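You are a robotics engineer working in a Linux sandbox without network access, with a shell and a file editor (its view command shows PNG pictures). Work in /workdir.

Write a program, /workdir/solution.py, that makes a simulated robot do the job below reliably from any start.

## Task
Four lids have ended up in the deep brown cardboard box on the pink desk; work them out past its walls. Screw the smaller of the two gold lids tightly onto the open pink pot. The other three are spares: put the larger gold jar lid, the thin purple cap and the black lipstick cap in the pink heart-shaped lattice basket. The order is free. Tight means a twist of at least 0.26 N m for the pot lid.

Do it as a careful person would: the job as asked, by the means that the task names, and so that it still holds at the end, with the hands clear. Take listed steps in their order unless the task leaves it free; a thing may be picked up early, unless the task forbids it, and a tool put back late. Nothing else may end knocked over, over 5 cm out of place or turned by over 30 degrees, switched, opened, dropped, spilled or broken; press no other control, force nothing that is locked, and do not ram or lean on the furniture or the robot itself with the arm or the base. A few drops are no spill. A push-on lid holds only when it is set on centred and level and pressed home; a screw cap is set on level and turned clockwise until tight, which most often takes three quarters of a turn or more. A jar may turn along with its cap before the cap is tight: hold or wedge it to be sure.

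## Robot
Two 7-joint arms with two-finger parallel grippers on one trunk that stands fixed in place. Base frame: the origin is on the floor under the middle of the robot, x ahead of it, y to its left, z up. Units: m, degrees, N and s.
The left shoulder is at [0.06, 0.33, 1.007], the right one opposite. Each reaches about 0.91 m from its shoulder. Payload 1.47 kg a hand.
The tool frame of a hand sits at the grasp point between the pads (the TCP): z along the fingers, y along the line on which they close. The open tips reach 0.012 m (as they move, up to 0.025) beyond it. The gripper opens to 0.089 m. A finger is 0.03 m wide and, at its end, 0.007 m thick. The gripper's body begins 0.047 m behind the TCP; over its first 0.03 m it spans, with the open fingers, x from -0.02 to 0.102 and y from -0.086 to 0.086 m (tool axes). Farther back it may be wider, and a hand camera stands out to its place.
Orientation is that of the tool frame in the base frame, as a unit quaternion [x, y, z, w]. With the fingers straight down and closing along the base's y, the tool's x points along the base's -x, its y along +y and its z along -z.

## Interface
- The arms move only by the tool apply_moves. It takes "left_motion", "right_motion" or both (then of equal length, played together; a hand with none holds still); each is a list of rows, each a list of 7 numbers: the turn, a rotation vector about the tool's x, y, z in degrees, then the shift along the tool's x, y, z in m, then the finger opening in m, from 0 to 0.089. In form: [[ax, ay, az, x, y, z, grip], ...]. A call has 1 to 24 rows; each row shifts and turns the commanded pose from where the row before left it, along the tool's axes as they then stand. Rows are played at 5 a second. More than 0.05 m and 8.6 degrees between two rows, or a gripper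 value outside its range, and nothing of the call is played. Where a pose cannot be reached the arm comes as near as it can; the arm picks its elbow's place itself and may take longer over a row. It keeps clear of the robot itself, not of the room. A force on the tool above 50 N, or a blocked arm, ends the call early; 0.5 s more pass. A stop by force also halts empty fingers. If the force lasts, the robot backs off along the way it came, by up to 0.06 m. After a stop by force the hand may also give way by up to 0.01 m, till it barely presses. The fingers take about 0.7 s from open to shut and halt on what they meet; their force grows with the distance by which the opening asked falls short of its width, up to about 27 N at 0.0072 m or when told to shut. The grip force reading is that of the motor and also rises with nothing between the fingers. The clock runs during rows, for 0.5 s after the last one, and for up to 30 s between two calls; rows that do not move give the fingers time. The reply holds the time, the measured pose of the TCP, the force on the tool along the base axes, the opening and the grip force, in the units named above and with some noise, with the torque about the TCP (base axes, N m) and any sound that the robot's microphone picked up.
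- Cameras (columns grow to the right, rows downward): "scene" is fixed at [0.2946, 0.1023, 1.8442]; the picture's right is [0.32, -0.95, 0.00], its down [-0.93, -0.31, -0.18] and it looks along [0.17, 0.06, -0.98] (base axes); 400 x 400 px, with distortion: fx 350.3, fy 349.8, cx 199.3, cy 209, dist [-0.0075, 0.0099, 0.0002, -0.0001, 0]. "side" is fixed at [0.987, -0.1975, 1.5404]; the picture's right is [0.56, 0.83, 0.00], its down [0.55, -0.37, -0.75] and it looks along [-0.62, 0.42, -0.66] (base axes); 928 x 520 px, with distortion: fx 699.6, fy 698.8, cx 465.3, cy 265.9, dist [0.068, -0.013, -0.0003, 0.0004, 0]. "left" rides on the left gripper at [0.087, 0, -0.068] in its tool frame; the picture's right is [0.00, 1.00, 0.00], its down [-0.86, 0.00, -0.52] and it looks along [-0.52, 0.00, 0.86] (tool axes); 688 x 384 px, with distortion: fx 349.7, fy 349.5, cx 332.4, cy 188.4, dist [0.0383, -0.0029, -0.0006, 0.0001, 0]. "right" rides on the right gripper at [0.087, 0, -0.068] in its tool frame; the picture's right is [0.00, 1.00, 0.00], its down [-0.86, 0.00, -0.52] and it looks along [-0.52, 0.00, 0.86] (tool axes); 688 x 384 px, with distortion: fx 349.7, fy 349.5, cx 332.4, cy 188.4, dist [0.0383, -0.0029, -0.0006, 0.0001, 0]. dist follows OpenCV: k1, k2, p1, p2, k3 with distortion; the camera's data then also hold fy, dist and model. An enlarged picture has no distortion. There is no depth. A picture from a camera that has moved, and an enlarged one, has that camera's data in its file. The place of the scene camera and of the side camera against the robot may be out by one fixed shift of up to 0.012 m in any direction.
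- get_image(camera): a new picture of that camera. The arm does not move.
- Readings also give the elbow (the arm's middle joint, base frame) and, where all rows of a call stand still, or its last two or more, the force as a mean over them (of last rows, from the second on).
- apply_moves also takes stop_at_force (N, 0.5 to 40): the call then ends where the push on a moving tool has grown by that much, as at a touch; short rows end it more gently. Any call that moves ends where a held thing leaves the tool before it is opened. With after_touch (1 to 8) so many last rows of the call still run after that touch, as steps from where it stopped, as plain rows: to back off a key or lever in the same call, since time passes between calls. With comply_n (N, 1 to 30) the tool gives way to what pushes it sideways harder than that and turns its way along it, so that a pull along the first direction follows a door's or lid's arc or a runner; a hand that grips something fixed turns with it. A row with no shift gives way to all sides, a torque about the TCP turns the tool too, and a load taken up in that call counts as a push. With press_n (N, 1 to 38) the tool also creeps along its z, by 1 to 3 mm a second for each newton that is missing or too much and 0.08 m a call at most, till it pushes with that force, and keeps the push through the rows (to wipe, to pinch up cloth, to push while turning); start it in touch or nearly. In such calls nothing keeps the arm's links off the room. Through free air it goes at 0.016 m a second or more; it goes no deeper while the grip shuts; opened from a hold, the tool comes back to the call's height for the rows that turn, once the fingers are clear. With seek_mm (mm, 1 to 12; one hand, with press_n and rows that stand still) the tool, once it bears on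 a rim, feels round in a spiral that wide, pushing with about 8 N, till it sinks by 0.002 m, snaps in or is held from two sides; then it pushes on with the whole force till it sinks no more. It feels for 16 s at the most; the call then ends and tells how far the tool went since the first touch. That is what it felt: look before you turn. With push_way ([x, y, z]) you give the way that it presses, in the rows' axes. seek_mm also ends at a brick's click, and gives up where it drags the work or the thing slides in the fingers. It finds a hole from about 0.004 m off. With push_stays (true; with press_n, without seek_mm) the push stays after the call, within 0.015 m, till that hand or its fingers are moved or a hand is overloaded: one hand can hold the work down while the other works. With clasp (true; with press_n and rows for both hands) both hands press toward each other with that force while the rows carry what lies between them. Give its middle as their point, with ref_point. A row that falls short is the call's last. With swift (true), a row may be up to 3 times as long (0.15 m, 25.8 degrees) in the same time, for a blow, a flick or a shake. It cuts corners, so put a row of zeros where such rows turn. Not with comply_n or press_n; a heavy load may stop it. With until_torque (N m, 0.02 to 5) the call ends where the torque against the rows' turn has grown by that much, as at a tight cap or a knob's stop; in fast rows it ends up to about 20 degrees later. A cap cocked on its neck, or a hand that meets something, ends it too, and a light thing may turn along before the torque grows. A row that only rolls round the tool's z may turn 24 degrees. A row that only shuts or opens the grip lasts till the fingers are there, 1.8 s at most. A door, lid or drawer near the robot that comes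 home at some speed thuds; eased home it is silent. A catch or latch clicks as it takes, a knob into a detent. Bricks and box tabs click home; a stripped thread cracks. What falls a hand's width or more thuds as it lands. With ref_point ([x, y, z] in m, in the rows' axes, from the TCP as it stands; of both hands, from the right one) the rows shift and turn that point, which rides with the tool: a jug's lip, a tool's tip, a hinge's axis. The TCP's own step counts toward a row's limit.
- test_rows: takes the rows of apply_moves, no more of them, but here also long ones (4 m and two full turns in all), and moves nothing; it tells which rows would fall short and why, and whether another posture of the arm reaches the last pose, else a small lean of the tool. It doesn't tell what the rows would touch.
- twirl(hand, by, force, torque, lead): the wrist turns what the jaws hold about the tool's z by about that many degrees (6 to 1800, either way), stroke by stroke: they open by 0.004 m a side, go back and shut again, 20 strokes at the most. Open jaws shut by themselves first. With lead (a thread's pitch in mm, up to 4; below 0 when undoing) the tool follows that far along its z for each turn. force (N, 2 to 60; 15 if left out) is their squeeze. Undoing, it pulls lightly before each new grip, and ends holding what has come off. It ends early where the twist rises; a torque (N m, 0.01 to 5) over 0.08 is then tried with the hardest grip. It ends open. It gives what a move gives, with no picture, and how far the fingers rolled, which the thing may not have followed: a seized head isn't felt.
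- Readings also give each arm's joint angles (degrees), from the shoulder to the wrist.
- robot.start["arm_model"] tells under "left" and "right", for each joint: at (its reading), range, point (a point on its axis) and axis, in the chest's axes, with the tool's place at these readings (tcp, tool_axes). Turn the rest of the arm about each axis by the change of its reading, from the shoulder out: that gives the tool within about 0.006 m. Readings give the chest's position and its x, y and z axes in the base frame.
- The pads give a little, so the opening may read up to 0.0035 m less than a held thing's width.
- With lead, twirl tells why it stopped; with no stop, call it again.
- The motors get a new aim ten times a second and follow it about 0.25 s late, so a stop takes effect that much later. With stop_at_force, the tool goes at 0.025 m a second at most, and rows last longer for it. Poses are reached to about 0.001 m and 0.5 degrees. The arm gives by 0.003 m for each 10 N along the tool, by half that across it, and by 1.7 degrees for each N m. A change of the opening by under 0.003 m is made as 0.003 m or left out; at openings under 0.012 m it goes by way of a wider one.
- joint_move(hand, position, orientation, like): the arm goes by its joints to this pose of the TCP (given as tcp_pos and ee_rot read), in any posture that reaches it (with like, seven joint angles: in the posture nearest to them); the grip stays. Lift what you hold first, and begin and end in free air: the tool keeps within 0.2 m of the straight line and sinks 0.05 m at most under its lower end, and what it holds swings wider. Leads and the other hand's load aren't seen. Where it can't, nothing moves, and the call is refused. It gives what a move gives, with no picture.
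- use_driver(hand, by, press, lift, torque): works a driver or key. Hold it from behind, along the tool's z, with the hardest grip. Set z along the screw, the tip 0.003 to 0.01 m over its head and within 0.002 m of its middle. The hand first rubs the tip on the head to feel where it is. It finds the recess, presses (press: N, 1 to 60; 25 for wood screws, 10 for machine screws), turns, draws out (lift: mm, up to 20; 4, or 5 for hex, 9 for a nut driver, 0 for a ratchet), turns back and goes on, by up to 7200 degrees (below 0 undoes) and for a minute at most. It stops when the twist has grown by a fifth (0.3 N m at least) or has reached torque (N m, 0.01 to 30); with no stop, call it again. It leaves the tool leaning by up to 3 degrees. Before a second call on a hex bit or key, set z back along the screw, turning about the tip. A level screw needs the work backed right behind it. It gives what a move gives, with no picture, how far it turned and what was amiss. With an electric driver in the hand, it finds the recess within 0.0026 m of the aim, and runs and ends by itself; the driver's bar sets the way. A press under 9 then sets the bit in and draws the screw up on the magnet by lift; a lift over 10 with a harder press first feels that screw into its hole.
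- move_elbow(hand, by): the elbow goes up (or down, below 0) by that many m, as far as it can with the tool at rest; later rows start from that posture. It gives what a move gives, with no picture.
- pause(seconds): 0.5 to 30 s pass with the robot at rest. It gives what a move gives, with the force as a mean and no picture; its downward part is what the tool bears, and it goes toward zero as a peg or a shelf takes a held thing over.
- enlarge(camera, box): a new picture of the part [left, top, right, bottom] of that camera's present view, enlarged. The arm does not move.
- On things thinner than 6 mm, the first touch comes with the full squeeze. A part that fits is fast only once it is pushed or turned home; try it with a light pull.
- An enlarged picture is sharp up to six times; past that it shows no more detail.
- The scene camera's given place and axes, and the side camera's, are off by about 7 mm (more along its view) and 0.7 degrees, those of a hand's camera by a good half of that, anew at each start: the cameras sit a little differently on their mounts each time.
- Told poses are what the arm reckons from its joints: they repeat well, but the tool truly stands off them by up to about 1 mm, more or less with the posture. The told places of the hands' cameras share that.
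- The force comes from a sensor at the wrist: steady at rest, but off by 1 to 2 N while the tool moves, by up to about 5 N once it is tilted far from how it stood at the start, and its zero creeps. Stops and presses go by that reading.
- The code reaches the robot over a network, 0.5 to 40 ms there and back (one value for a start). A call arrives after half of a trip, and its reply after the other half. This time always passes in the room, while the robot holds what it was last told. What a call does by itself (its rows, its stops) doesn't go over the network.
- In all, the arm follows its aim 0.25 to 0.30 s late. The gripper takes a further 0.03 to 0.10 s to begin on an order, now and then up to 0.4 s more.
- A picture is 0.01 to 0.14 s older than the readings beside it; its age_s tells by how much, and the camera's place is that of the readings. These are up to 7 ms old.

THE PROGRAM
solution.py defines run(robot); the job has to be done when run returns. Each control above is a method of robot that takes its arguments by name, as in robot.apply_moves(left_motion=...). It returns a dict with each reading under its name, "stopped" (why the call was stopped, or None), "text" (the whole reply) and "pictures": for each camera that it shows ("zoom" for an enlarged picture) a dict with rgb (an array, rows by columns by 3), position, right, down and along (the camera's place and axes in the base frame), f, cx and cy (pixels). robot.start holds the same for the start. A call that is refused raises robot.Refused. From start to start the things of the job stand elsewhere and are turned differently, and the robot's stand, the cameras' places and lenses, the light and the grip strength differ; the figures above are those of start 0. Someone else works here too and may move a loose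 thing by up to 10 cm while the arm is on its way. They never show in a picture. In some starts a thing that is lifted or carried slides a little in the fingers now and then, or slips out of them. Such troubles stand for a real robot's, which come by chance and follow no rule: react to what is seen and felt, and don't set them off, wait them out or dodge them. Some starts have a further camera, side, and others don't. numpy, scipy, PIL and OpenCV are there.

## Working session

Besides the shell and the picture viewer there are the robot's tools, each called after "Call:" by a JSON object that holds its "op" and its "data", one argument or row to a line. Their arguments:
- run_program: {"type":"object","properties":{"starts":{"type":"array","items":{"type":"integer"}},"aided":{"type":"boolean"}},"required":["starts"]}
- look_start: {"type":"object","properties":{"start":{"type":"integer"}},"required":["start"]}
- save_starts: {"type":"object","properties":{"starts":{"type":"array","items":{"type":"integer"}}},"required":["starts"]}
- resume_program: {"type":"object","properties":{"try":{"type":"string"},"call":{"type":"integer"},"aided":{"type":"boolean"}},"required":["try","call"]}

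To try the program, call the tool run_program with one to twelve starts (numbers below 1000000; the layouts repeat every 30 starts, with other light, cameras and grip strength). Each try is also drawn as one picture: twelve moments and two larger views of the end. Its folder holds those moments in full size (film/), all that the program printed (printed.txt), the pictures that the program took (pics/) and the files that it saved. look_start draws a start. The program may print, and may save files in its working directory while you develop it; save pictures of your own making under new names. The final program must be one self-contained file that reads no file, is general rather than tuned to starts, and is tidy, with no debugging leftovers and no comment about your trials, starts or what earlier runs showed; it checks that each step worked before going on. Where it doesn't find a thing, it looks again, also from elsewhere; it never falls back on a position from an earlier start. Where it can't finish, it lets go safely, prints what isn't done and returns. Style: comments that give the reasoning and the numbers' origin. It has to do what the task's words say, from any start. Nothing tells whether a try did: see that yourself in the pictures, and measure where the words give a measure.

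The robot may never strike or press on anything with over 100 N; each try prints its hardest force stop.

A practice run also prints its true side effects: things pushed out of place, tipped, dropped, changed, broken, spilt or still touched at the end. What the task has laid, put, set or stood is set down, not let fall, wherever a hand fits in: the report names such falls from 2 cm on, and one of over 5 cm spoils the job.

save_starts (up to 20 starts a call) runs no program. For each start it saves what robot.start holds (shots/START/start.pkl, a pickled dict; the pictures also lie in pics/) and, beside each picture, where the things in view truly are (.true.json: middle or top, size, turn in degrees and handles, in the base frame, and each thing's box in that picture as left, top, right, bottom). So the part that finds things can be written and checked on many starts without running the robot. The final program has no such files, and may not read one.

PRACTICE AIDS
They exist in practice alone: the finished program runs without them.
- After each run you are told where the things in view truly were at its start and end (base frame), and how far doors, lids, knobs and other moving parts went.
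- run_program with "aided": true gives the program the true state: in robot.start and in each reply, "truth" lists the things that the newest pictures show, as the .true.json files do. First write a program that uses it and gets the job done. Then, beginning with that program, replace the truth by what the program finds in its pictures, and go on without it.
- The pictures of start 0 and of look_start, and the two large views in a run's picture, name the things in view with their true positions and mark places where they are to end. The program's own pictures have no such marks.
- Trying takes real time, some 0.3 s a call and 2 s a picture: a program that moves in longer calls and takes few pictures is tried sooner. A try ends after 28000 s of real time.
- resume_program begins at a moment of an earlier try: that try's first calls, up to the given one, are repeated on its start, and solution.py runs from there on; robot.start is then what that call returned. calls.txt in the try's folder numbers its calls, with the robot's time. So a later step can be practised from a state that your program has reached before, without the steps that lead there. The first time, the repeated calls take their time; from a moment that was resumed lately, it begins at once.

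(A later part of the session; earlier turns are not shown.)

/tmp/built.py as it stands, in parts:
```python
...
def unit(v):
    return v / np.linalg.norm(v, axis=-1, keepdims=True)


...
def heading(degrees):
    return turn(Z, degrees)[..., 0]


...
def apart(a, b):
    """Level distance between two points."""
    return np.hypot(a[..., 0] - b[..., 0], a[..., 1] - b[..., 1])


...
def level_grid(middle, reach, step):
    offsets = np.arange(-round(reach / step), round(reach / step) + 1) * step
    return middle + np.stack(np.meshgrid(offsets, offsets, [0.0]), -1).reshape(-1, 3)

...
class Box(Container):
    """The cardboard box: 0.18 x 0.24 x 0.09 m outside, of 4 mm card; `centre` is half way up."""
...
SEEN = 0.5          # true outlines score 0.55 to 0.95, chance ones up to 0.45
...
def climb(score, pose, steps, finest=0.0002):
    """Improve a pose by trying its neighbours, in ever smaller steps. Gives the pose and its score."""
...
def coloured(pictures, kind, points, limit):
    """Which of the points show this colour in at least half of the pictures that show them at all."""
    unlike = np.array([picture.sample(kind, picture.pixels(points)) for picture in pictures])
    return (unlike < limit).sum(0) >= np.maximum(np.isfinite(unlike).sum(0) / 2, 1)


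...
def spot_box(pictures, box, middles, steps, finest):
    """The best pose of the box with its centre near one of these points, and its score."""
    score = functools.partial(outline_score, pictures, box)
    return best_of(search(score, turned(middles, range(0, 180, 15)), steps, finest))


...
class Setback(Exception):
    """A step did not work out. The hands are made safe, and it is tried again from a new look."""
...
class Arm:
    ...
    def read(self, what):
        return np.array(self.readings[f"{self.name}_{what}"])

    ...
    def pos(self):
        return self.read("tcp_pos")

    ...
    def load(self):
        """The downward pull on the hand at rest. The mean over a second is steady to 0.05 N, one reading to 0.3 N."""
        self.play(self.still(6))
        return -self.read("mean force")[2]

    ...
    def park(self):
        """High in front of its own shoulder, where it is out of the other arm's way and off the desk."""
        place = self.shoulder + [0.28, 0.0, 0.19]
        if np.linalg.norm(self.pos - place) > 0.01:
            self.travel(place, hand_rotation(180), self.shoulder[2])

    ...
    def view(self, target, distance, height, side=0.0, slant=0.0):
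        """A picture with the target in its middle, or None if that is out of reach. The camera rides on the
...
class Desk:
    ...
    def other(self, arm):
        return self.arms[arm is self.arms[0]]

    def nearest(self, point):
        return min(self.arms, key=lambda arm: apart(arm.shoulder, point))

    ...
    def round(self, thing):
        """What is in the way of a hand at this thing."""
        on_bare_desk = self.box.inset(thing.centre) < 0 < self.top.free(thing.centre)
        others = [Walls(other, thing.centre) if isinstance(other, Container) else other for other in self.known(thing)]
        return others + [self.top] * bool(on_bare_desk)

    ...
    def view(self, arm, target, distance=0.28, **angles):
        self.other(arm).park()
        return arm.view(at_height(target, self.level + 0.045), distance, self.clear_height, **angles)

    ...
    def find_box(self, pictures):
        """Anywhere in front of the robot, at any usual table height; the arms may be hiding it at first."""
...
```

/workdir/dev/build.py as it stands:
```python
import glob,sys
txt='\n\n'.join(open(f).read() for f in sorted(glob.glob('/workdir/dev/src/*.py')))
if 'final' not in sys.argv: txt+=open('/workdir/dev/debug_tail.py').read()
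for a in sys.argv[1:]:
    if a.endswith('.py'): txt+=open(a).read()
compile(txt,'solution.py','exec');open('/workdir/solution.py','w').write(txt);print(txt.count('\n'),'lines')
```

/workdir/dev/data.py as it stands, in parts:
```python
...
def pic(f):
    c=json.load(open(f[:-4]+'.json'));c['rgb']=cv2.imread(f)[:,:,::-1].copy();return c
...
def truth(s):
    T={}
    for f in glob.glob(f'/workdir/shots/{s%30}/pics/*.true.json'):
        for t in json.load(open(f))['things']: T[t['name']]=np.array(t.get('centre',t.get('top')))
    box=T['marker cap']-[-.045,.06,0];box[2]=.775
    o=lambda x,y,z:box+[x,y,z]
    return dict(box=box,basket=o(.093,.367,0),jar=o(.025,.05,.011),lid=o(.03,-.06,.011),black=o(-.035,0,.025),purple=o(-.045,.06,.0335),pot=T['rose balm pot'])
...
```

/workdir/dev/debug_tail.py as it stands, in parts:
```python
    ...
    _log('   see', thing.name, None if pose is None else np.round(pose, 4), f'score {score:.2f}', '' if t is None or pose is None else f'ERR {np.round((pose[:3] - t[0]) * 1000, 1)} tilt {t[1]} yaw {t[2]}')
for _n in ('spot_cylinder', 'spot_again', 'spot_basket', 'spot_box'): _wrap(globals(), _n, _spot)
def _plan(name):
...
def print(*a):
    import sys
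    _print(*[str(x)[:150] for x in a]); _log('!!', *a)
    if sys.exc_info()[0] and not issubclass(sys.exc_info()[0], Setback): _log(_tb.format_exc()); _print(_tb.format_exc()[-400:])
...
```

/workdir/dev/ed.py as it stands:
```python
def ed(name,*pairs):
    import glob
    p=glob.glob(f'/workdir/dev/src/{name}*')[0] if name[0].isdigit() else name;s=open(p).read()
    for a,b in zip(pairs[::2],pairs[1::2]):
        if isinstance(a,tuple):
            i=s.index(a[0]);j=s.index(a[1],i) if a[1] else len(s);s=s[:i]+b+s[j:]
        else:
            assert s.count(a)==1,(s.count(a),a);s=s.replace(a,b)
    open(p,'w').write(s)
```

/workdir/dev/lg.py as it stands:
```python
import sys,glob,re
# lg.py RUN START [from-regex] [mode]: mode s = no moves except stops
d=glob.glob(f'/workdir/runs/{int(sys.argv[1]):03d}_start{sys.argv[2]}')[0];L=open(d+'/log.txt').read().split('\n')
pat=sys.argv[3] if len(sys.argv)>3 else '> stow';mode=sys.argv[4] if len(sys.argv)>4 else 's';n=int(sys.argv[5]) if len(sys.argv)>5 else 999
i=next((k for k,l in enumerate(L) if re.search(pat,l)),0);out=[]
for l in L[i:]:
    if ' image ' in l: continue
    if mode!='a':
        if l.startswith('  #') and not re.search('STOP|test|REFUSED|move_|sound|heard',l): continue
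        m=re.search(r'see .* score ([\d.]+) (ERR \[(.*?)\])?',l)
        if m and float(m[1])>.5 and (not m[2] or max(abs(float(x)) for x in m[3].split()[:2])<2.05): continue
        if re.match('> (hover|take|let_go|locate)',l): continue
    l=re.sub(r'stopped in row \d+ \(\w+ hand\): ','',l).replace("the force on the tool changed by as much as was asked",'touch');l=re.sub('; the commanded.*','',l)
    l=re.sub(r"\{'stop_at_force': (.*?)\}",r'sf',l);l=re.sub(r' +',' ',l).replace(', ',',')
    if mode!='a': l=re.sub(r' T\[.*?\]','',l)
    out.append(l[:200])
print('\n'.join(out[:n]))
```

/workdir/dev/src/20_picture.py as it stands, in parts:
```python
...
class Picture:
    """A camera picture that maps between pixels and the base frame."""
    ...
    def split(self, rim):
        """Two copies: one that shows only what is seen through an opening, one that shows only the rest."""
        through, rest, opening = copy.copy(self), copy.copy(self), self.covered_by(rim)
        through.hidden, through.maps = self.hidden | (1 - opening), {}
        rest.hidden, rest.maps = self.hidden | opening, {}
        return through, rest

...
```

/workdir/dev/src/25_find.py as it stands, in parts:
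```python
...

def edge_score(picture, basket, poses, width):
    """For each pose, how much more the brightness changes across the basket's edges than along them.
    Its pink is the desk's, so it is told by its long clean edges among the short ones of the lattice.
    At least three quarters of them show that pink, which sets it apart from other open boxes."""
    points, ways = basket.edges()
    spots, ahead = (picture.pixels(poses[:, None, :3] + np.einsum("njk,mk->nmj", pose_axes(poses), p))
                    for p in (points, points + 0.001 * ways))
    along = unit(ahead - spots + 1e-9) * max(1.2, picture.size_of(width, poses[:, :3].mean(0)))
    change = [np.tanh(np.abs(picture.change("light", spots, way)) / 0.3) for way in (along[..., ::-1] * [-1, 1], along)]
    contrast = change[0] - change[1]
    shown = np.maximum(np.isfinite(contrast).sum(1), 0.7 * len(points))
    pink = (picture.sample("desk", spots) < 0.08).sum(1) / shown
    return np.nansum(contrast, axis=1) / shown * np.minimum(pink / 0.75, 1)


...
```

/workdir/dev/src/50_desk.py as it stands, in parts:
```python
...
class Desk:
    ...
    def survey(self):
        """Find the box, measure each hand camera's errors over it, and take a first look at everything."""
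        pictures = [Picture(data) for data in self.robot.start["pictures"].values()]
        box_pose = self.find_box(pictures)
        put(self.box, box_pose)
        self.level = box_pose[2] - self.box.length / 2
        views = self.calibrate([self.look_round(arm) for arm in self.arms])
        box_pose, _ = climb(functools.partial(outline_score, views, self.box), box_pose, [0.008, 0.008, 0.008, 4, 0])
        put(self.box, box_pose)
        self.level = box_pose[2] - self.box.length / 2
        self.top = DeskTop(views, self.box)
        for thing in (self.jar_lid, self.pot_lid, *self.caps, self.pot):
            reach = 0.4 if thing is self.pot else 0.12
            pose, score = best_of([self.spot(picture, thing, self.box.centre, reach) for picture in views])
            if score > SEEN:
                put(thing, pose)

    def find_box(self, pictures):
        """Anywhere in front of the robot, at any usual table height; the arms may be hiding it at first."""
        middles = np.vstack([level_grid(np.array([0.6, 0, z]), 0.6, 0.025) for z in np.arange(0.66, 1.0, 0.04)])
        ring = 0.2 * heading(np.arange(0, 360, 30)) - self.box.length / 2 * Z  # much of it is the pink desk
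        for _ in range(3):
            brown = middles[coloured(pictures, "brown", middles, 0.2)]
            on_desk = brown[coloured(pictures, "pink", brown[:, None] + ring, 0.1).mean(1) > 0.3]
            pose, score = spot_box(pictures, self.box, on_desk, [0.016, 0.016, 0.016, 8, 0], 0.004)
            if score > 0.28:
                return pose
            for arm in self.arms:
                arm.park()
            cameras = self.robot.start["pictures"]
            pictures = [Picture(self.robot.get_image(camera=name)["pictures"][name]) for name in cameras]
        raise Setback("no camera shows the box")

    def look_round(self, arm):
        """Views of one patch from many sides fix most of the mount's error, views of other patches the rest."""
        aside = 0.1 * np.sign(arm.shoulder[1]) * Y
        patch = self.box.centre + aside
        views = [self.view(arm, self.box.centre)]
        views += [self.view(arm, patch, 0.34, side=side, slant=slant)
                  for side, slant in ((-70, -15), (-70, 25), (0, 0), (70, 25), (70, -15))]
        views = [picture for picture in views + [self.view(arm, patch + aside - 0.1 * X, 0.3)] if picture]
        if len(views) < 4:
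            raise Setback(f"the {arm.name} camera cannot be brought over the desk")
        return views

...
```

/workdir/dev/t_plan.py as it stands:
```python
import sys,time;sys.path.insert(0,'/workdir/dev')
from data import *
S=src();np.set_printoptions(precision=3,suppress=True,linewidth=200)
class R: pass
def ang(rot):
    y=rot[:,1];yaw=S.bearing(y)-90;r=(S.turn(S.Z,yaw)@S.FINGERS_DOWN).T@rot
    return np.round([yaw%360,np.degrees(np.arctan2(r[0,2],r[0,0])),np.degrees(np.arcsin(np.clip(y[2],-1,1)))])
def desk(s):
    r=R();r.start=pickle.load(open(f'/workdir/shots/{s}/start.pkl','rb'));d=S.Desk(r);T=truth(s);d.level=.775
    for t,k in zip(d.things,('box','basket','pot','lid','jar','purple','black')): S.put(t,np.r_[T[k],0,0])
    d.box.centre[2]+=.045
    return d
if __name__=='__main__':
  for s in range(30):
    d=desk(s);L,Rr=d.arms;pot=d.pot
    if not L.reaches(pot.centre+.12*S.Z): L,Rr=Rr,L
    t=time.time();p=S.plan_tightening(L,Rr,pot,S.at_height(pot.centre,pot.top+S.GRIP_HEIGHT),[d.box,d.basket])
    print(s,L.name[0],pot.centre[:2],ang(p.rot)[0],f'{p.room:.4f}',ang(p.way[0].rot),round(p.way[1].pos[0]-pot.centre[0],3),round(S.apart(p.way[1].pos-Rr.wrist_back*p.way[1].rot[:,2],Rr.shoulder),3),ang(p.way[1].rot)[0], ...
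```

```bash
cd /workdir; ls shots | wc -l; cat > dev/t_fb.py <<'E'
import sys,time;sys.path.insert(0,'/workdir/dev')
from t_plan import *
from multiprocessing import Pool
def one(s):
    st=pickle.load(open(f'/workdir/shots/{s}/start.pkl','rb'));P=[S.Picture(v) for v in st['pictures'].values()];box=S.Box();T=truth(s)['box']+[0,0,.045]
    middles=np.vstack([S.level_grid(np.array([0.6,0,z]),0.6,0.025) for z in np.arange(0.66,1.0,0.04)])
    ring=0.2*S.heading(np.arange(0,360,30))-box.length/2*S.Z
    brown=middles[S.coloured(P,'brown',middles,0.2)];on=brown[S.coloured(P,'pink',brown[:,None]+ring,0.1).mean(1)>0.3]
    st_=[0.016,0.016,0.016,8,0]
    pose,score=S.spot_box(P,box,on,st_,0.004)
    far=on[S.apart(on,T)>.2]
    p2,s2=S.spot_box(P,box,far,st_,0.004) if len(far) else (None,0)
    if p2 is not None and S.apart(p2,T)<.08: s2=0
    return s,len(P),score,(pose[:3]-T)*1e3 if pose is not None else None,s2,p2,st['left_tcp_pos'][2],st['right_tcp_pos'][2]
if __name__=='__main__':
    D=sorted(int(x) for x in os.listdir('/workdir/shots'))
    with Pool(2) as Q: R=Q.map(one,D,1)
    pickle.dump(R,open('/tmp/fb.pkl','wb'))
    print(len(R),'score',np.percentile([r[2] for r in R],[0,5,50]),'err',np.abs([r[3] for r in R]).max(0),np.percentile(np.array([r[3][2] for r in R]),[0,5,50,95,100]))
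    print('tcp z',min(r[6] for r in R),min(r[7] for r in R))
    for r in sorted(R,key=lambda r:r[2]-r[4])[:10]: print(r[:6])
E
time OMP_NUM_THREADS=1 python3 dev/t_fb.py
```

```text
30
30 score [0.331 0.435 0.523] err [11. 12. 12.] [-8. -8.  2.  8. 12.]
tcp z 1.1105 1.0956
(21, 4, np.float64(0.331027739324014), array([-10.,   4.,   4.]), np.float64(0.1859566164032015), array([ 0.608, -0.409,  0.712, 90.   ,  0.   ]))
(24, 4, np.float64(0.432509238816198), array([-2.,  4.,  8.]), np.float64(0.13900371913643653), array([ 0.492, -0.346,  0.788, 88.   ,  0.   ]))
(10, 4, np.float64(0.5243307973809386), array([-3., -3.,  0.]), np.float64(0.23018277231852202), array([ 0.829, -0.179,  0.716, 89.   ,  0.   ]))
(20, 4, np.float64(0.43892550731641367), array([ 1.,  1., -4.]), np.float64(0.13837261288186314), array([ 0.546, -0.318,  0.804,  4.   ,  0.   ]))
(27, 4, np.float64(0.4527233246647647), array([-11.,   8.,   0.]), np.float64(0.1518917751785936), array([ 0.675, -0.292,  0.784, 94.   ,  0.   ]))
(25, 4, np.float64(0.4563132217570364), array([-3.,  1.,  0.]), np.float64(0.12721996762240564), array([ 0.609, -0.32 ,  0.88 , 92.   ,  0.   ]))
(3, 4, np.float64(0.48511126252590187), array([-3., -8.,  0.]), np.float64(0.15219438886014738), array([ 0.581, -0.147,  0.72 , 90.   ,  0.   ]))
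(19, 4, np.float64(0.5139085498804006), array([-7.,  1., -4.]), np.float64(0.16923299964502644), array([ 0.675, -0.271,  0.892, 90.   ,  0.   ]))
(1, 4, np.float64(0.4744852201638854), array([-10.,  -8.,  12.]), np.float64(0.1283048036412529), array([ 0.279, -0.083,  0.752,  0.   ,  0.   ]))
(15, 4, np.float64(0.5057260414594206), array([  6., -12.,  -8.]), np.float64(0.14498757044567578), array([ 0.634, -0.354,  0.792, 90.   ,  0.   ]))
real	0m24.720s
user	0m47.502s
sys	0m0.772s
```

```bash
cd /workdir; ls runs/034_start72/pics | head -8; cat > dev/t_fb.py <<'E'
import sys,time;sys.path.insert(0,'/workdir/dev')
from t_plan import *
from multiprocessing import Pool
D={}
for d in sorted(glob.glob('/workdir/runs/*_start*'))+sorted(glob.glob('/workdir/shots/*')):
    s=int(d.split('start')[-1].split('/')[-1])
    if os.path.exists(d+'/pics/000_scene.png') and '037_' not in d: D[s]=d
def one(a):
    s,cams=a;P=[S.Picture(pic(f)) for c in cams for f in glob.glob(f'{D[s]}/pics/000_{c}.png')];box=S.Box();T=truth(s)['box']+[0,0,.045]
    middles=np.vstack([S.level_grid(np.array([0.6,0,z]),0.6,0.025) for z in np.arange(0.66,1.0,0.04)])
    ring=0.2*S.heading(np.arange(0,360,30))-box.length/2*S.Z
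    brown=middles[S.coloured(P,'brown',middles,0.2)];on=brown[S.coloured(P,'pink',brown[:,None]+ring,0.1).mean(1)>0.3]
    st_=[0.016,0.016,0.016,8,0]
    pose,score=S.spot_box(P,box,on,st_,0.004) if len(on) else (T+9,0)
    far=on[S.apart(on,T)>.2]
    p2,s2=S.spot_box(P,box,far,st_,0.004) if len(far) else (None,0)
    if p2 is not None and S.apart(p2,T)<.08: s2=0
    return s,len(P),round(score,2),(pose[:3]-T)*1e3,round(s2,2),p2
if __name__=='__main__':
  for cams in(('scene','left','right','side'),('scene','left','right')):
    with Pool(2) as Q: R=Q.map(one,[(s,cams) for s in D],1)
    print(len(R),np.bincount([r[1] for r in R]),'score',np.percentile([r[2] for r in R],[0,5,50]),'err',np.abs([r[3] for r in R]).max(0),np.percentile(np.array([r[3][2] for r in R]),[0,5,50,95,100]),'false',np.sort([r[4] for r in R])[-4:])
    for r in sorted(R,key=lambda r:r[2]-r[4])[:5]+sorted(R,key=lambda r:-np.abs(r[3]).max())[:3]: print(*r)
E
time OMP_NUM_THREADS=1 python3 dev/t_fb.py
```

```text
000_left.json
000_left.png
000_right.json
000_right.png
000_scene.json
000_scene.png
000_side.json
000_side.png
64 [ 0  0  0  0 64] score [0.33  0.431 0.54 ] err [12. 16. 12.] [-12.  -8.   0.   8.  12.] false [0.18 0.19 0.22 0.23]
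21 4 0.33 [-10.   4.   4.] 0.19 [ 0.608 -0.409  0.712 90.     0.   ]
66 4 0.42 [-0. -8.  0.] 0.18 [ 0.575 -0.4    0.808 90.     0.   ]
35 4 0.39 [-6. -6.  4.] 0.15 [ 0.522 -0.375  0.832 88.     0.   ]
24 4 0.43 [-2.  4.  8.] 0.14 [ 0.492 -0.346  0.788 88.     0.   ]
10 4 0.52 [-3. -3.  0.] 0.23 [ 0.829 -0.179  0.716 89.     0.   ]
80 4 0.5 [  1. -16.   0.] 0.14 [ 0.8   -0.27   0.848 90.     0.   ]
59 4 0.55 [ -4. -15.   4.] 0.12 [ 0.42   0.587  0.768 88.     0.   ]
68 4 0.46 [ 5. 15. -8.] 0.14 [ 0.275 -0.006  0.608 90.     0.   ]
64 [ 0  0  0 64] score [0.39 0.46 0.57] err [17. 16. 16.] [-16. -12.   0.   8.  12.] false [0.25 0.26 0.29 0.31]
21 3 0.39 [  9.  -3. -12.] 0.25 [ 0.608 -0.409  0.712 90.     0.   ]
35 3 0.39 [-6. -4.  4.] 0.16 [ 0.646 -0.429  0.684 90.     0.   ]
41 3 0.46 [ 0. -0. -4.] 0.21 [ 0.661 -0.349  0.608 90.     0.   ]
10 3 0.58 [  9. -11. -16.] 0.31 [ 0.829 -0.179  0.716 89.     0.   ]
20 3 0.45 [17.  1. -4.] 0.18 [ 0.546 -0.318  0.804  4.     0.   ]
20 3 0.45 [17.  1. -4.] 0.18 [ 0.546 -0.318  0.804  4.     0.   ]
3 3 0.48 [ -7. -16.  12.] 0.16 [ 0.554 -0.279  0.888 90.     0.   ]
80 3 0.55 [  5. -16. -12.] 0.14 [ 0.604 -0.345  0.656 88.     0.   ]
real	1m33.035s
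user	2m58.766s
sys	0m3.024s
```

```bash
cd /workdir; python3 - <<'E'
import sys;sys.path.insert(0,'dev')
from ed import ed
ed('50',('''    def find_box(self''','''    def look_round'''),'''    def find_box(self, pictures):
        """Anywhere in front of the robot, at any usual table height; the arms may be hiding it at first.
        The hands stay as high as they are until a closer look has borne out the box, and so the desk's level."""
        middles = np.vstack([level_grid(np.array([0.6, 0, z]), 0.6, 0.025) for z in np.arange(0.66, 1.0, 0.04)])
        ring = 0.2 * heading(np.arange(0, 360, 30)) - self.box.length / 2 * Z  # much of it is the pink desk
        height = min(arm.pos[2] for arm in self.arms)
        for _ in range(3):
            brown = middles[coloured(pictures, "brown", middles, 0.2)]
            on_desk = brown[coloured(pictures, "pink", brown[:, None] + ring, 0.1).mean(1) > 0.3]
            guess, _ = spot_box(pictures, self.box, on_desk, [0.016, 0.016, 0.016, 8, 0], 0.004)
            if guess is not None:
                arm = self.nearest(guess)
                self.other(arm).park()
                closer = arm.view(guess[:3], 0.3, height)
                pose, score = refit_box([closer], self.box, guess) if closer else (guess, 0.0)
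                if score > SEEN:
                    return pose
                middles = middles[apart(middles, guess) > 0.1]
            for arm in self.arms:
                arm.park()
            cameras = self.robot.start["pictures"]
            pictures = [Picture(self.robot.get_image(camera=name)["pictures"][name]) for name in cameras]
        raise Setback("no camera shows the box")

''','''climb(functools.partial(outline_score, views, self.box), box_pose, [0.008, 0.008, 0.008, 4, 0])''','refit_box(views, self.box, box_pose)')
ed('25','''def edge_score(''','''def refit_box(pictures, box, pose):
    """The best pose of the box near this one, its height included, and its score."""
    return climb(functools.partial(outline_score, pictures, box), pose, [0.008, 0.008, 0.008, 4, 0])


def edge_score(''')
s=open('dev/debug_tail.py').read().replace("'spot_basket', 'spot_box')","'spot_basket', 'spot_box', 'refit_box')");open('dev/debug_tail.py','w').write(s)
E
grep -n "np.any(m\['mount'\])" dev/*.py | wc -l; python3 dev/build.py /tmp/res.py
```

```text
16
1940 lines
```

Call:
{"op": "resume_program", "data": {
  "try": "035_start6",
  "call": 131,
  "aided": true
}}

```text
start 6: the program ran to its end; ended at 564 s after 220 calls; force stops 0; side effects: none; picture: runs/038_start6/film.png
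truly, at the start (base frame, m): rose balm pot middle [0.413, -0.103, 0.797], turned -87.0 degrees; jar lid middle [0.595, -0.03, 0.786], turned -90.0 degrees; lattice basket top [0.663, 0.287, 0.779], turned -90.0 degrees; lipstick cap middle [0.535, -0.08, 0.8], turned -90.0 degrees; marker cap middle [0.525, -0.02, 0.808], turned -90.0 degrees; finger ring middle [0.477, 0.182, 0.798], turned -84.0 degrees; finger ring middle [0.479, 0.152, 0.798], turned -79.0 degrees; gold hair clip middle [0.395, 0.132, 0.78], turned -2.0 degrees; finger ring middle [0.477, 0.213, 0.798], turned -93.0 degrees; pot lid middle [0.6, -0.14, 0.786], turned -90.0 degrees; finger ring middle [0.477, 0.244, 0.798], turned -94.0 degrees; open mailing box middle [0.57, -0.08, 0.82], turned -90.0 degrees; finger ring middle [0.475, 0.271, 0.798], turned -78.0 degrees; finger ring middle [0.518, 0.184, 0.798], turned -81.0 degrees; finger ring middle [0.522, 0.157, 0.798], turned -82.0 degrees; finger ring middle [0.519, 0.214, 0.798], turned -80.0 degrees
truly, at the end (base frame, m): rose balm pot middle [0.413, -0.103, 0.797], turned -87.0 degrees; jar lid middle [0.663, 0.3, 0.786], turned 60.0 degrees; lattice basket top [0.663, 0.287, 0.779], turned -90.0 degrees; lipstick cap middle [0.668, 0.324, 0.814], turned -92.0 degrees; marker cap middle [0.656, 0.25, 0.808], turned 65.0 degrees; pompom pen middle [0.751, 0.317, 0.877], turned -90.0 degrees; lattice basket middle [0.663, 0.287, 0.836], turned -90.0 degrees; pencil middle [0.785, 0.31, 0.854], turned -90.0 degrees; pen pot middle [0.763, 0.302, 0.83], turned -90.0 degrees; finger ring middle [0.513, 0.305, 0.798], turned -86.0 degrees; finger ring middle [0.512, 0.272, 0.798], turned -92.0 degrees; finger ring middle [0.513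, 0.247, 0.798], turned -79.0 degrees; finger ring middle [0.519, 0.214, 0.798], turned -80.0 degrees; finger ring middle [0.471, 0.302, 0.798], turned -88.0 degrees; finger ring middle [0.475, 0.271, 0.798], turned -78.0 degrees; finger ring middle [0.477, 0.244, 0.798], turned -94.0 degrees
truly, parts that move: pink desk upper left drawer slides from 0 (shut) to 220 (open) mm: 0 at the start, 0 to 0 on the way, 0 at the end; calculator seven key slides from 0 (shut) to 3 (open) mm: -0 at the start, -0 to -0 on the way, -0 at the end; card terminal ok key slides from 0 (shut) to 3 (open) mm: -0 at the start, -0 to -0 on the way, -0 at the end; calculator clear key slides from 0 (shut) to 3 (open) mm: -0 at the start, -0 to -0 on the way, -0 at the end; calculator one key slides from 0 (shut) to 3 (open) mm: -0 at the start, -0 to -0 on the way, -0 at the end; calculator four key slides from 0 (shut) to 3 (open) mm: -0 at the start, -0 to -0 on the way, -0 at the end; calculator zero key slides from 0 (shut) to 3 (open) mm: -0 at the start, -0 to -0 on the way, -0 at the end; calculator two key slides from 0 (shut) to 3 (open) mm: -0 at the start, -0 to -0 on the way, -0 at the end
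cap: the fingers did not get down beside the lipstick cap
cap: the lipstick cap slipped out of the fingers
```

```bash
cd /workdir; grep -m8 "see box" runs/038_start6/log.txt; python3 dev/lg.py 038 6 "> pick" s 70
```

```text
   see box [ 0.616 -0.503  0.588 90.     0.   ] score 0.39 ERR [  46. -423. -232.] tilt 0 yaw -90.0
   see box [ 0.6149 -0.4851  0.634  86.3125  0.    ] score 0.08 ERR [  44.9 -405.1 -186. ] tilt 0 yaw -90.0
   see box [ 0.579 -0.083  0.836  0.     0.   ] score 0.79 
   see box [ 0.569  -0.0793  0.8155 -0.1875  0.    ] score 0.87 ERR [-1.   0.7 -4.5] tilt 0 yaw -90.0
   see box [ 0.5705 -0.0801  0.8193  0.      0.    ] score 0.72 ERR [ 0.5 -0.1 -0.7] tilt 0 yaw -90.0
   see box [ 0.5701 -0.0798  0.8193  0.      0.    ] score 0.73 ERR [ 0.1  0.2 -0.7] tilt 0 yaw -90.0
   see box [ 0.5702 -0.0796  0.8193  0.      0.    ] score 0.79 ERR [ 0.2  0.4 -0.7] tilt 0 yaw -90.0
   see box [ 0.5696 -0.0798  0.8193 -0.25    0.    ] score 0.83 ERR [-0.4  0.2 -0.7] tilt 0 yaw -90.0
> pick left lipstick cap 
 plan_grasp [0.5181 0.007 0.827 ] [298. 35. 0.] room -0.0083 w0.022 [0. 0. 0.]
 plan_grasp [0.5569 0.0055 0.8302] [270. -0. 0.] room 0.0120 w0.022 [ 0.0485 -0.0193 0. ]
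> slide left lipstick cap 
 plan_grasp [0.5569 0.0055 0.8302] [270. -0. 0.] room 0.0120 w0.022 [ 0.0485 -0.0193 0. ]
 plan_slide [0.5045 0.0148 0.8454] [90. 4. 0.] room 0.0040 w0.0 [ 0.0284 -0.0113 0. ]
 #80 t310.8 apply l n18 sf p[0.5035,0.0117,0.8456] a[90. 4. 0.] F[0.3,0.4,0.6] w0.0 g22.8 J7 -64.8 e[0.17 0.22 1.26] STOP touch
 see lipstick cap [0.5125 0.0255 0.7993 0. 0. ] score 0.00 ERR [ 0.5 2.5 -0.7] tilt 180 yaw -148.0
 see lipstick cap [0.5125 0.0254 0.7993 0. 0. ] score 0.89 ERR [ 0.5 2.4 -0.7] tilt 180 yaw -148.0
 plan_grasp [0.5185 0.0111 0.8294] [113. -18. 0.] room -0.0070 w0.022 [0. 0. 0.]
 plan_grasp [0.5568 0.005 0.8302] [90. -0. 0.] room 0.0120 w0.022 [ 0.0443 -0.0203 0. ]
> slide left lipstick cap 
 plan_grasp [0.5568 0.005 0.8302] [90. -0. 0.] room 0.0120 w0.022 [ 0.0443 -0.0203 0. ]
 plan_slide [0.5084 0.0128 0.8458] [90. 5. 0.] room 0.0058 w0.0 [ 0.0278 -0.0128 0. ]
 #93 t335.5 apply l n18 sf p[0.5085,0.0101,0.8461] a[90. 5. 0.] F[-0.1,0.5,0.6] w0.0 g23.0 J7 -66.0 e[0.17 0.22 1.26] STOP touch
 see lipstick cap [0.5165 0.0249 0.7993 0. 0. ] score -0.00 ERR [ 3.5 1.9 -0.7] tilt 180 yaw -151.0
 see lipstick cap [0.5124 0.0256 0.7993 0. 0. ] score 0.92 ERR [-0.6 2.6 -0.7] tilt 180 yaw -151.0
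 plan_grasp [0.5183 0.0113 0.8294] [112. -17. 0.] room -0.0069 w0.022 [0. 0. 0.]
 plan_grasp [0.5567 0.005 0.8302] [270. -0. 0.] room 0.0120 w0.022 [ 0.0443 -0.0206 0. ]
> slide left lipstick cap 
 plan_grasp [0.5567 0.005 0.8302] [270. -0. 0.] room 0.0120 w0.022 [ 0.0443 -0.0206 0. ]
 plan_slide [0.5082 0.0129 0.8458] [90. 5. 0.] room 0.0058 w0.0 [ 0.0277 -0.0129 0. ]
 #106 t359.9 apply l n18 sf p[0.5097,0.0102,0.8462] a[90. 5. -0.] F[0.0,0.5,0.7] w0.0 g22.4 J7 -67.1 e[0.17 0.22 1.26] STOP touch
 see lipstick cap [0.5171 0.0216 0.7993 0. 0. ] score -0.00 ERR [ 3.1 -1.4 -0.7] tilt 180 yaw -153.0
 see lipstick cap [0.5134 0.0257 0.7993 0. 0. ] score 0.91 ERR [-0.6 2.7 -0.7] tilt 180 yaw -153.0
 plan_grasp [0.5188 0.0117 0.8295] [111. -16. 0.] room -0.0067 w0.022 [0. 0. 0.]
 plan_grasp [0.5572 0.0041 0.8302] [266. 0. 0.] room 0.0120 w0.022 [ 0.0438 -0.0216 0. ]
> slide left lipstick cap 
 plan_grasp [0.5572 0.0041 0.8302] [266. 0. 0.] room 0.0120 w0.022 [ 0.0438 -0.0216 0. ]
 plan_slide [0.5089 0.0123 0.8458] [90. 5. 0.] room 0.0061 w0.0 [ 0.0274 -0.0135 0. ]
 #119 t383.7 apply l n18 sf p[0.5101,0.0096,0.8463] a[90. 5. 0.] F[0.2,0.8,0.4] w0.0 g22.9 J7 -67.7 e[0.17 0.21 1.26] STOP touch
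 see lipstick cap [0.5181 0.0256 0.7993 0. 0. ] score 0.00 ERR [ 0.1 2.6 -0.7] tilt 180 yaw -155.0
 see lipstick cap [0.5169 0.0252 0.7993 0. 0. ] score 0.87 ERR [-1.1 2.2 -0.7] tilt 180 yaw -155.0
 plan_grasp [0.5221 0.0104 0.8293] [109. -18. 0.] room -0.0056 w0.022 [0. 0. 0.]
 plan_grasp [0.5571 0.0046 0.8302] [89. -0. 0.] room 0.0120 w0.022 [ 0.0402 -0.0206 0. ]
> slide left lipstick cap 
 plan_grasp [0.5571 0.0046 0.8302] [89. -0. 0.] room 0.0120 w0.022 [ 0.0402 -0.0206 0. ]
 plan_slide [0.5116 0.0104 0.8458] [90. 5. 0.] room 0.0079 w0.0 [ 0.0272 -0.014 0. ]
 #132 t407.7 apply l n19 sf p[0.5132,0.0074,0.8464] a[90. 5. 0.] F[-0.3,0.8,0.6] w0.0 g22.8 J7 -67.8 e[0.17 0.21 1.25] STOP touch
 see lipstick cap [0.5213 0.024 0.7993 0. 0. ] score 0.00 ERR [-1.7 2. -0.7] tilt 180 yaw -158.0
 plan_grasp [0.5256 0.0106 0.8298] [108. -13. 0.] room -0.0037 w0.022 [0. 0. 0.]
 plan_grasp [0.5583 0.0004 0.8302] [93. 0. 0.] room 0.0120 w0.022 [ 0.0371 -0.0235 0. ]
> slide left lipstick cap 
 plan_grasp [0.5583 0.0004 0.8302] [93. 0. 0.] room 0.0120 w0.022 [ 0.0371 -0.0235 0. ]
 plan_slide [0.5151 0.0084 0.8458] [90. 5. 0.] room 0.0100 w0.0 [ 0.0258 -0.0163 0. ]
 #145 t431.8 apply l n18 sf p[0.5171,0.0062,0.8464] a[90. 5. 0.] F[-0.6,0.7,0.9] w0.0 g22.8 J7 -68.8 e[0.17 0.2 1.25] STOP touch
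 see lipstick cap [0.5266 0.0214 0.7993 0. 0. ] score 0.00 ERR [-0.4 0.4 -0.7] tilt 180 yaw -164.0
 plan_grasp [0.5313 0.0072 0.8295] [108. -16. 0.] room -0.0013 w0.022 [0. 0. 0.]
 #157 t449.3 apply l n5 sf p[0.5314,0.007,0.8831] a[108. -16. 0.] F[-0.9,0.2,1.0] w0.046 g0.0 J7 -39.1 e[0.2 0.17 1.21] STOP touch
!! cap: the fingers did not get down beside the lipstick cap
> make_safe 
> stow lipstick cap
> pick left lipstick cap 
 plan_grasp [0.5301 0.0098 0.8298] [287. 12. 0.] room -0.0021 w0.022 [0. 0. 0.]
 plan_grasp [0.557 0.0072 0.8302] [270. 0. 0.] room 0.0120 w0.022 [ 0.0309 -0.0157 0. ]
> slide left lipstick cap 
 plan_grasp [0.557 0.0072 0.8302] [270. 0. 0.] room 0.0120 w0.022 [ 0.0309 -0.0157 0. ]
 plan_slide [0.5201 0.0066 0.8458] [90. 5. 0.] room 0.0117 w0.0 [ 0.0272 -0.0139 0. ]
 #168 t468.9 apply l n18 sf p[0.5209,0.0043,0.8463] a[90. 5. 0.] F[-0.6,0.9,0.7] w0.0 g22.8 J7 -70.6 e[0.17 0.19 1.25] STOP touch
 plan_grasp [0.5426 0.0151 0.8302] [270. 0. 0.] room 0.0030 w0.022 [0. 0. 0.]
 plan_grasp [0.5426 0.0151 0.8302] [270. 0. 0.] room 0.0030 w0.022 [0. 0. 0.]
 see lipstick cap [0.5421 0.0147 0.7993 0. 0. ] score 0.00 ERR [-0.9 -0.3 -0.7] tilt 180 yaw -164.0
 see lipstick cap [0.5416 0.0128 0.7993 0. 0. ] score 0.18 ERR [-1.4 -2.2 -0.7] tilt 180 yaw -164.0
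 see lipstick cap [0.5976 0.0578 0.7953 0. 0. ] score 0.14 ERR [54.6 42.8 -4.7] tilt 180 yaw -164.0
 plan_grasp [0.5421 0.0152 0.8302] [270. 0. 0.] room 0.0026 w0.022 [0. 0. 0.]
 see lipstick cap [0.5421 0.0148 0.7993 0. 0. ] score 0.00 ERR [-0.9 -0.2 -0.7] tilt 180 yaw -164.0
 see lipstick cap [0.5412 0.0132 0.7993 0. 0. ] score 0.18 ERR [-1.8 -1.8 -0.7] tilt 180 yaw -164.0
 see lipstick cap [0.5999 0.0578 0.7953 0. 0. ] score 0.16 ERR [56.9 42.8 -4.7] tilt 180 yaw -164.0
 #189 t506.5 apply l n5 p[0.5422,0.0146,0.9148] a[270. -0. 0.] F[-0.4,1.3,-0.1] w0.0 g22.6 J7 111.8 e[0.16 0.19 1.25] H[ 0.8 0.3 84.3]/180/0 STOP the held thing left the tool
!! cap: the lipstick cap slipped out of the fingers
```

```bash
cd /workdir; grep -A4 "#80 \|#145 \|#168 " runs/038_start6/log.txt | cut -c1-200
```

```text
  #80 t310.8 apply l n18 {'stop_at_force': 3.0} p[0.5035, 0.0117, 0.8456] a[90.  4.  0.] F[0.3, 0.4, 0.6] T[-0.07, 0.04, 0.01] w0.0 g22.8 J7 -64.8 e[0.17 0.22 1.26]  STOP stopped in row 8 (left hand):
  #81 t311.9 apply l n3 {'press_n': 3, 'push_way': array([-0.07, -0.  ,  1.  ])} p[0.5033, 0.0118, 0.8455] a[90.  4.  0.] F[0.4, 0.3, 3.1] T[-0.05, 0.06, 0.01] w0.0 g22.5 J7 -64.9 e[0.17 0.22 1.26]   
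  #82 t314.3 apply l n9 {'press_n': 3, 'push_way': array([-0.07, -0.  ,  1.  ])} p[0.5313, 0.0007, 0.8441] a[90.  4.  0.] F[0.4, 0.1, 1.8] T[-0.12, 0.02, 0.01] w0.0 g23.3 J7 -65.8 e[0.19 0.2  1.24]   
  #83 t315.8 apply l n5  p[0.5308, 0.0013, 0.9131] a[90.  4.  0.] F[0.0, 0.7, -0.4] T[-0.11, 0.0, 0.01] w0.0 g22.4 J7 -63.3 e[0.17 0.22 1.26]   
  #84 t317.6 apply l n3  p[0.5307, 0.0012, 0.9129] a[90.  4.  0.] F[0.1, 0.6, -0.3] T[-0.09, 0.01, 0.01] w0.0888 g0.0 J7 -63.3 e[0.17 0.22 1.26]   
--
  #145 t431.8 apply l n18 {'stop_at_force': 3.0} p[0.5171, 0.0062, 0.8464] a[90.  5.  0.] F[-0.6, 0.7, 0.9] T[-0.07, -0.05, 0.02] w0.0 g22.8 J7 -68.8 e[0.17 0.2  1.25]  STOP stopped in row 8 (left han
  #146 t432.9 apply l n3 {'press_n': 3, 'push_way': array([-0.09, -0.  ,  1.  ])} p[0.5171, 0.0062, 0.8462] a[90.  5. -0.] F[-0.7, 0.8, 3.7] T[-0.05, -0.02, 0.02] w0.0 g22.0 J7 -69.0 e[0.17 0.2  1.25]
  #147 t435.2 apply l n9 {'press_n': 3, 'push_way': array([-0.09, -0.  ,  1.  ])} p[0.543, -0.0108, 0.8484] a[90.  5. -0.] F[-0.3, -0.4, 3.0] T[-0.04, 0.01, 0.03] w0.0 g22.8 J7 -69.0 e[0.19 0.19 1.24]
  #148 t436.8 apply l n5  p[0.5428, -0.0098, 0.9128] a[90.  5. -0.] F[-0.4, 0.8, -0.2] T[-0.13, -0.05, 0.01] w0.0 g23.3 J7 -66.3 e[0.18 0.21 1.25]   
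  #149 t438.5 apply l n3  p[0.5428, -0.0098, 0.9127] a[90.  5. -0.] F[-0.4, 0.7, -0.1] T[-0.11, -0.07, 0.02] w0.0888 g0.0 J7 -66.3 e[0.18 0.21 1.25]   
--
  #168 t468.9 apply l n18 {'stop_at_force': 3.0} p[0.5209, 0.0043, 0.8463] a[90.  5.  0.] F[-0.6, 0.9, 0.7] T[-0.11, -0.05, 0.03] w0.0 g22.8 J7 -70.6 e[0.17 0.19 1.25]  STOP stopped in row 8 (left han
  #169 t470.1 apply l n3 {'press_n': 3, 'push_way': array([-0.09, -0.  ,  1.  ])} p[0.5211, 0.0041, 0.8461] a[90.  5.  0.] F[-1.3, 1.2, 3.3] T[-0.08, -0.05, 0.04] w0.0 g22.6 J7 -70.6 e[0.17 0.19 1.25]
  #170 t472.4 apply l n9 {'press_n': 3, 'push_way': array([-0.09, -0.  ,  1.  ])} p[0.5481, -0.0108, 0.8483] a[90.  5.  0.] F[-1.1, 0.0, 4.3] T[-0.06, -0.03, 0.03] w0.0 g23.3 J7 -70.8 e[0.19 0.18 1.23
  #171 t473.9 apply l n5  p[0.5479, -0.0095, 0.912] a[90.  5.  0.] F[-0.7, 0.7, 0.1] T[-0.12, -0.12, 0.02] w0.0 g22.7 J7 -67.9 e[0.18 0.2  1.25]   
  #172 t475.7 apply l n3  p[0.548, -0.0095, 0.912] a[90.  5.  0.] F[-0.7, 0.7, 0.0] T[-0.12, -0.11, 0.02] w0.0888 g0.1 J7 -67.9 e[0.18 0.2  1.25]   
```

```bash
cd /workdir; python3 - <<'E'
import sys;sys.path.insert(0,'dev')
from ed import ed
ed('60','''            if not thing.low:  # a standing cap topples that way once its top has gone as far as it is wide
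                way = unit(way) * thing.width
''','''            if not thing.low:  # a standing cap rocks back after a short stroke; a long one drags or topples it
                way = unit(way) * thing.length
''')
E
python3 dev/build.py /tmp/res.py
```

```text
1940 lines
```

Call:
{"op": "resume_program", "data": {
  "try": "035_start6",
  "call": 131,
  "aided": true
}}

```text
start 6: the program ran to its end; ended at 463 s after 147 calls; force stops 0; side effects: none; picture: runs/039_start6/film.png
truly, at the start (base frame, m): rose balm pot middle [0.413, -0.103, 0.797], turned -87.0 degrees; jar lid middle [0.595, -0.03, 0.786], turned -90.0 degrees; lattice basket top [0.663, 0.287, 0.779], turned -90.0 degrees; lipstick cap middle [0.535, -0.08, 0.8], turned -90.0 degrees; marker cap middle [0.525, -0.02, 0.808], turned -90.0 degrees; finger ring middle [0.477, 0.182, 0.798], turned -84.0 degrees; finger ring middle [0.479, 0.152, 0.798], turned -79.0 degrees; gold hair clip middle [0.395, 0.132, 0.78], turned -2.0 degrees; finger ring middle [0.477, 0.213, 0.798], turned -93.0 degrees; pot lid middle [0.6, -0.14, 0.786], turned -90.0 degrees; finger ring middle [0.477, 0.244, 0.798], turned -94.0 degrees; open mailing box middle [0.57, -0.08, 0.82], turned -90.0 degrees; finger ring middle [0.475, 0.271, 0.798], turned -78.0 degrees; finger ring middle [0.518, 0.184, 0.798], turned -81.0 degrees; finger ring middle [0.522, 0.157, 0.798], turned -82.0 degrees; finger ring middle [0.519, 0.214, 0.798], turned -80.0 degrees
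truly, at the end (base frame, m): rose balm pot middle [0.413, -0.103, 0.797], turned -87.0 degrees; jar lid middle [0.664, 0.3, 0.786], turned 60.0 degrees; lattice basket top [0.664, 0.288, 0.779], turned -90.0 degrees; lipstick cap middle [0.672, 0.315, 0.804], turned -99.0 degrees; marker cap middle [0.656, 0.25, 0.808], turned 65.0 degrees; pompom pen middle [0.77, 0.285, 0.869], turned -83.0 degrees; lattice basket middle [0.664, 0.288, 0.836], turned -90.0 degrees; pencil middle [0.784, 0.293, 0.853], turned -85.0 degrees; pen pot middle [0.763, 0.302, 0.83], turned -90.0 degrees; finger ring middle [0.513, 0.305, 0.798], turned -86.0 degrees; finger ring middle [0.512, 0.272, 0.798], turned -92.0 degrees; finger ring middle [0.513, 0.247, 0.798], turned -79.0 degrees; finger ring middle [0.519, 0.214, 0.798], turned -80.0 degrees; finger ring middle [0.471, 0.302, 0.798], turned -88.0 degrees; finger ring middle [0.475, 0.271, 0.798], turned -78.0 degrees; finger ring middle [0.477, 0.244, 0.798], turned -94.0 degrees
truly, parts that move: pink desk upper left drawer slides from 0 (shut) to 220 (open) mm: 0 at the start, 0 to 0 on the way, 0 at the end; calculator seven key slides from 0 (shut) to 3 (open) mm: -0 at the start, -0 to -0 on the way, -0 at the end; card terminal ok key slides from 0 (shut) to 3 (open) mm: -0 at the start, -0 to -0 on the way, -0 at the end; calculator clear key slides from 0 (shut) to 3 (open) mm: -0 at the start, -0 to -0 on the way, -0 at the end; calculator one key slides from 0 (shut) to 3 (open) mm: -0 at the start, -0 to -0 on the way, -0 at the end; calculator four key slides from 0 (shut) to 3 (open) mm: -0 at the start, -0 to -0 on the way, -0 at the end; calculator zero key slides from 0 (shut) to 3 (open) mm: -0 at the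 start, -0 to -0 on the way, -0 at the end; calculator two key slides from 0 (shut) to 3 (open) mm: -0 at the start, -0 to -0 on the way, -0 at the end
```

```bash
cd /workdir; python3 dev/lg.py 039 6 "> pick" s 50
```

```text
> pick left lipstick cap 
 plan_grasp [0.5173 0.0081 0.8274] [120. -30. 0.] room -0.0091 w0.022 [0. 0. 0.]
 plan_grasp [0.5568 0.0058 0.8298] [270. -0. 0.] room 0.0120 w0.022 [ 0.049 -0.0188 0. ]
> slide left lipstick cap 
 plan_grasp [0.5568 0.0058 0.8298] [270. -0. 0.] room 0.0120 w0.022 [ 0.049 -0.0188 0. ]
 plan_slide [0.5041 0.0144 0.8451] [90. 4. 0.] room 0.0040 w0.0 [ 0.0545 -0.0208 0. ]
 #80 t311.4 apply l n19 sf p[0.504,0.0118,0.8456] a[90. 4. -0.] F[0.1,0.8,0.5] w0.0 g22.3 J7 -65.3 e[0.17 0.22 1.26] STOP touch
 see lipstick cap [0.5475 0.0036 0.7989 0. 0. ] score 0.00 ERR [ 9.5 -5.4 8.9] tilt 90 yaw -115.0
 see lipstick cap [ 0.5418 0.0051 0.7889 164.25 90. ] score 0.58 ERR [ 3.8 -3.9 -1.1] tilt 90 yaw -115.0
 plan_grasp [0.5418 0.005 0.8061] [254. -6. 0.] room -0.0097 w0.042 [-0. -0. 0.]
 plan_grasp [ 0.5348 -0.0462 0.8058] [164. 0. 0.] room 0.0120 w0.022 [-0.0139 -0.0494 0. ]
> slide left lipstick cap 
 plan_grasp [ 0.5348 -0.0462 0.8058] [164. 0. 0.] room 0.0120 w0.022 [-0.0139 -0.0494 0. ]
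 plan_roll [0.541 0.0063 0.8251] [255. 2. -14.] room 0.0096 w0.0 [-0.0109 -0.0385 -0.0006]
 see lipstick cap [ 0.5436 0.0074 0.7889 153.75 90. ] score 0.23 ERR [ 5.6 -1.6 -1.1] tilt 90 yaw -115.0
 see lipstick cap [0.557 0.0171 0.7989 0. 0. ] score 0.57 ERR [19. 8.1 8.9] tilt 90 yaw -115.0
 see lipstick cap [0.5502 0.0071 0.7989 0. 0. ] score -0.00 ERR [12.2 -1.9 8.9] tilt 90 yaw -115.0
 see lipstick cap [ 0.5426 0.006 0.7889 166.125 90. ] score 0.59 ERR [ 4.6 -3. -1.1] tilt 90 yaw -115.0
 plan_grasp [ 0.5332 -0.0467 0.8058] [166. 0. 0.] room 0.0120 w0.022 [-0.0128 -0.0518 0. ]
 plan_roll [0.5523 0.0056 0.8241] [256. 0. -0.] room 0.0073 w0.0 [-0.0096 -0.0388 -0. ]
 see lipstick cap [ 0.5439 0.0056 0.7889 164.875 90. ] score 0.05 ERR [ 5.9 -3.4 -1.1] tilt 90 yaw -115.0
 see lipstick cap [0.5531 0.0168 0.7989 0. 0. ] score 0.28 ERR [15.1 7.8 8.9] tilt 90 yaw -115.0
 see lipstick cap [ 0.4563 0.0393 0.7849 29.25 90. ] score 0.12 ERR [-81.7 30.3 -5.1] tilt 90 yaw -115.0
 #99 t358.9 apply l n12 sf p[0.5519,0.0048,0.8244] a[256. 0. -0.] F[-0.1,0.6,0.5] w0.0 g21.7 J7 100.2 e[0.2 0.18 1.22] STOP touch
 see pot [ 0.4143 -0.1054 0.7959 0. 0. ] score 0.72 ERR [ 1.3 -2.4 -1.1] tilt 0 yaw -87.0
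 plan_grasp [ 0.5526 -0.0191 0.8083] [157. -10. 0.] room -0.0068 w0.022 [-0. -0. 0.]
 plan_grasp [ 0.5397 -0.0442 0.8058] [157. -0. 0.] room 0.0120 w0.022 [-0.0111 -0.0259 0. ]
> slide left lipstick cap 
 plan_grasp [ 0.5397 -0.0442 0.8058] [157. -0. 0.] room 0.0120 w0.022 [-0.0111 -0.0259 0. ]
 plan_roll [ 0.5356 -0.0081 0.8251] [67. 0. 20.] room 0.0120 w0.0 [-0.0157 -0.0368 0. ]
 see lipstick cap [ 0.5302 -0.0135 0.7889 151.875 90. ] score 0.70 ERR [-1.8 -2.5 -1.1] tilt 90 yaw -113.0
 #112 t391.7 apply l n11 sf p[0.5333,-0.0111,0.8245] a[67. -0. 20.] F[-0.1,0.9,0.8] w0.0 g22.9 J7 -83.0 e[0.26 0.17 1.16] STOP touch
 see lipstick cap [ 0.526 -0.0264 0.7889 154.875 90. ] score 0.00 ERR [ 1. 0.6 -1.1] tilt 90 yaw 67.0
 see pot [ 0.4153 -0.1049 0.7959 0. 0. ] score 0.80 ERR [ 2.3 -1.9 -1.1] tilt 0 yaw -87.0
 plan_grasp [ 0.5488 -0.0371 0.806 ] [155. -2. 0.] room 0.0067 w0.022 [-0. -0. 0.]
 plan_grasp [ 0.5488 -0.0371 0.806 ] [155. -2. 0.] room 0.0067 w0.022 [-0. -0. 0.]
 #125 t418.4 apply l n11 sf p[0.549,-0.0366,0.8028] a[155. -2. -0.] F[0.0,0.8,0.2] w0.046 g0.1 J7 5.0 e[0.22 0.17 1.2 ] STOP touch
 level +0.0015 -> 0.7754
 plan_stowing [0.6573 0.2724 0.8301] [346. 8. 11.] room 0.0030 w0.0 None
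 see basket [0.6624 0.2875 0.7754 0.25 0. ] score 0.42 ERR [ -0.6 0.5 -60.6] tilt 0 yaw -90.0
 #134 t437.8 apply l n7 sf p[0.6567,0.2725,0.8597] a[346. 8. 11.] F[-0.7,0.7,0.6] w0.0211 g28.2 J7 160.2 e[0.26 0.19 1.18] H[ 0. -0.1 -0.3]/107/81 STOP touch
 plan_stowing [0.657 0.3175 0.8351] [353. 13. -9.] room 0.0030 w0.0 None
 see basket [0.663 0.2874 0.7754 0.125 0. ] score 0.40 ERR [ -0. 0.4 -60.6] tilt 0 yaw -90.0
 #140 t451.7 apply l n16 sf p[0.6584,0.3171,0.8336] a[353. 13. -9.] F[-0.2,0.4,0.1] w0.0208 g27.9 J7 152.8 e[0.31 0.26 1.15] H[-0.2 -0.3 -0.5]/112/75 STOP touch
 see lipstick cap [ 0.672 0.316 0.7904 -5.5638 90. ] score 0.00 ERR [ -0. 1. -13.6] tilt 90 yaw -99.0
 see lipstick cap None score 0.00 
 see basket [ 0.664 0.288 0.7754 -0.375 0. ] score 0.47 ERR [ -0. 0. -60.6] tilt 0 yaw -90.0
cpu 55
```

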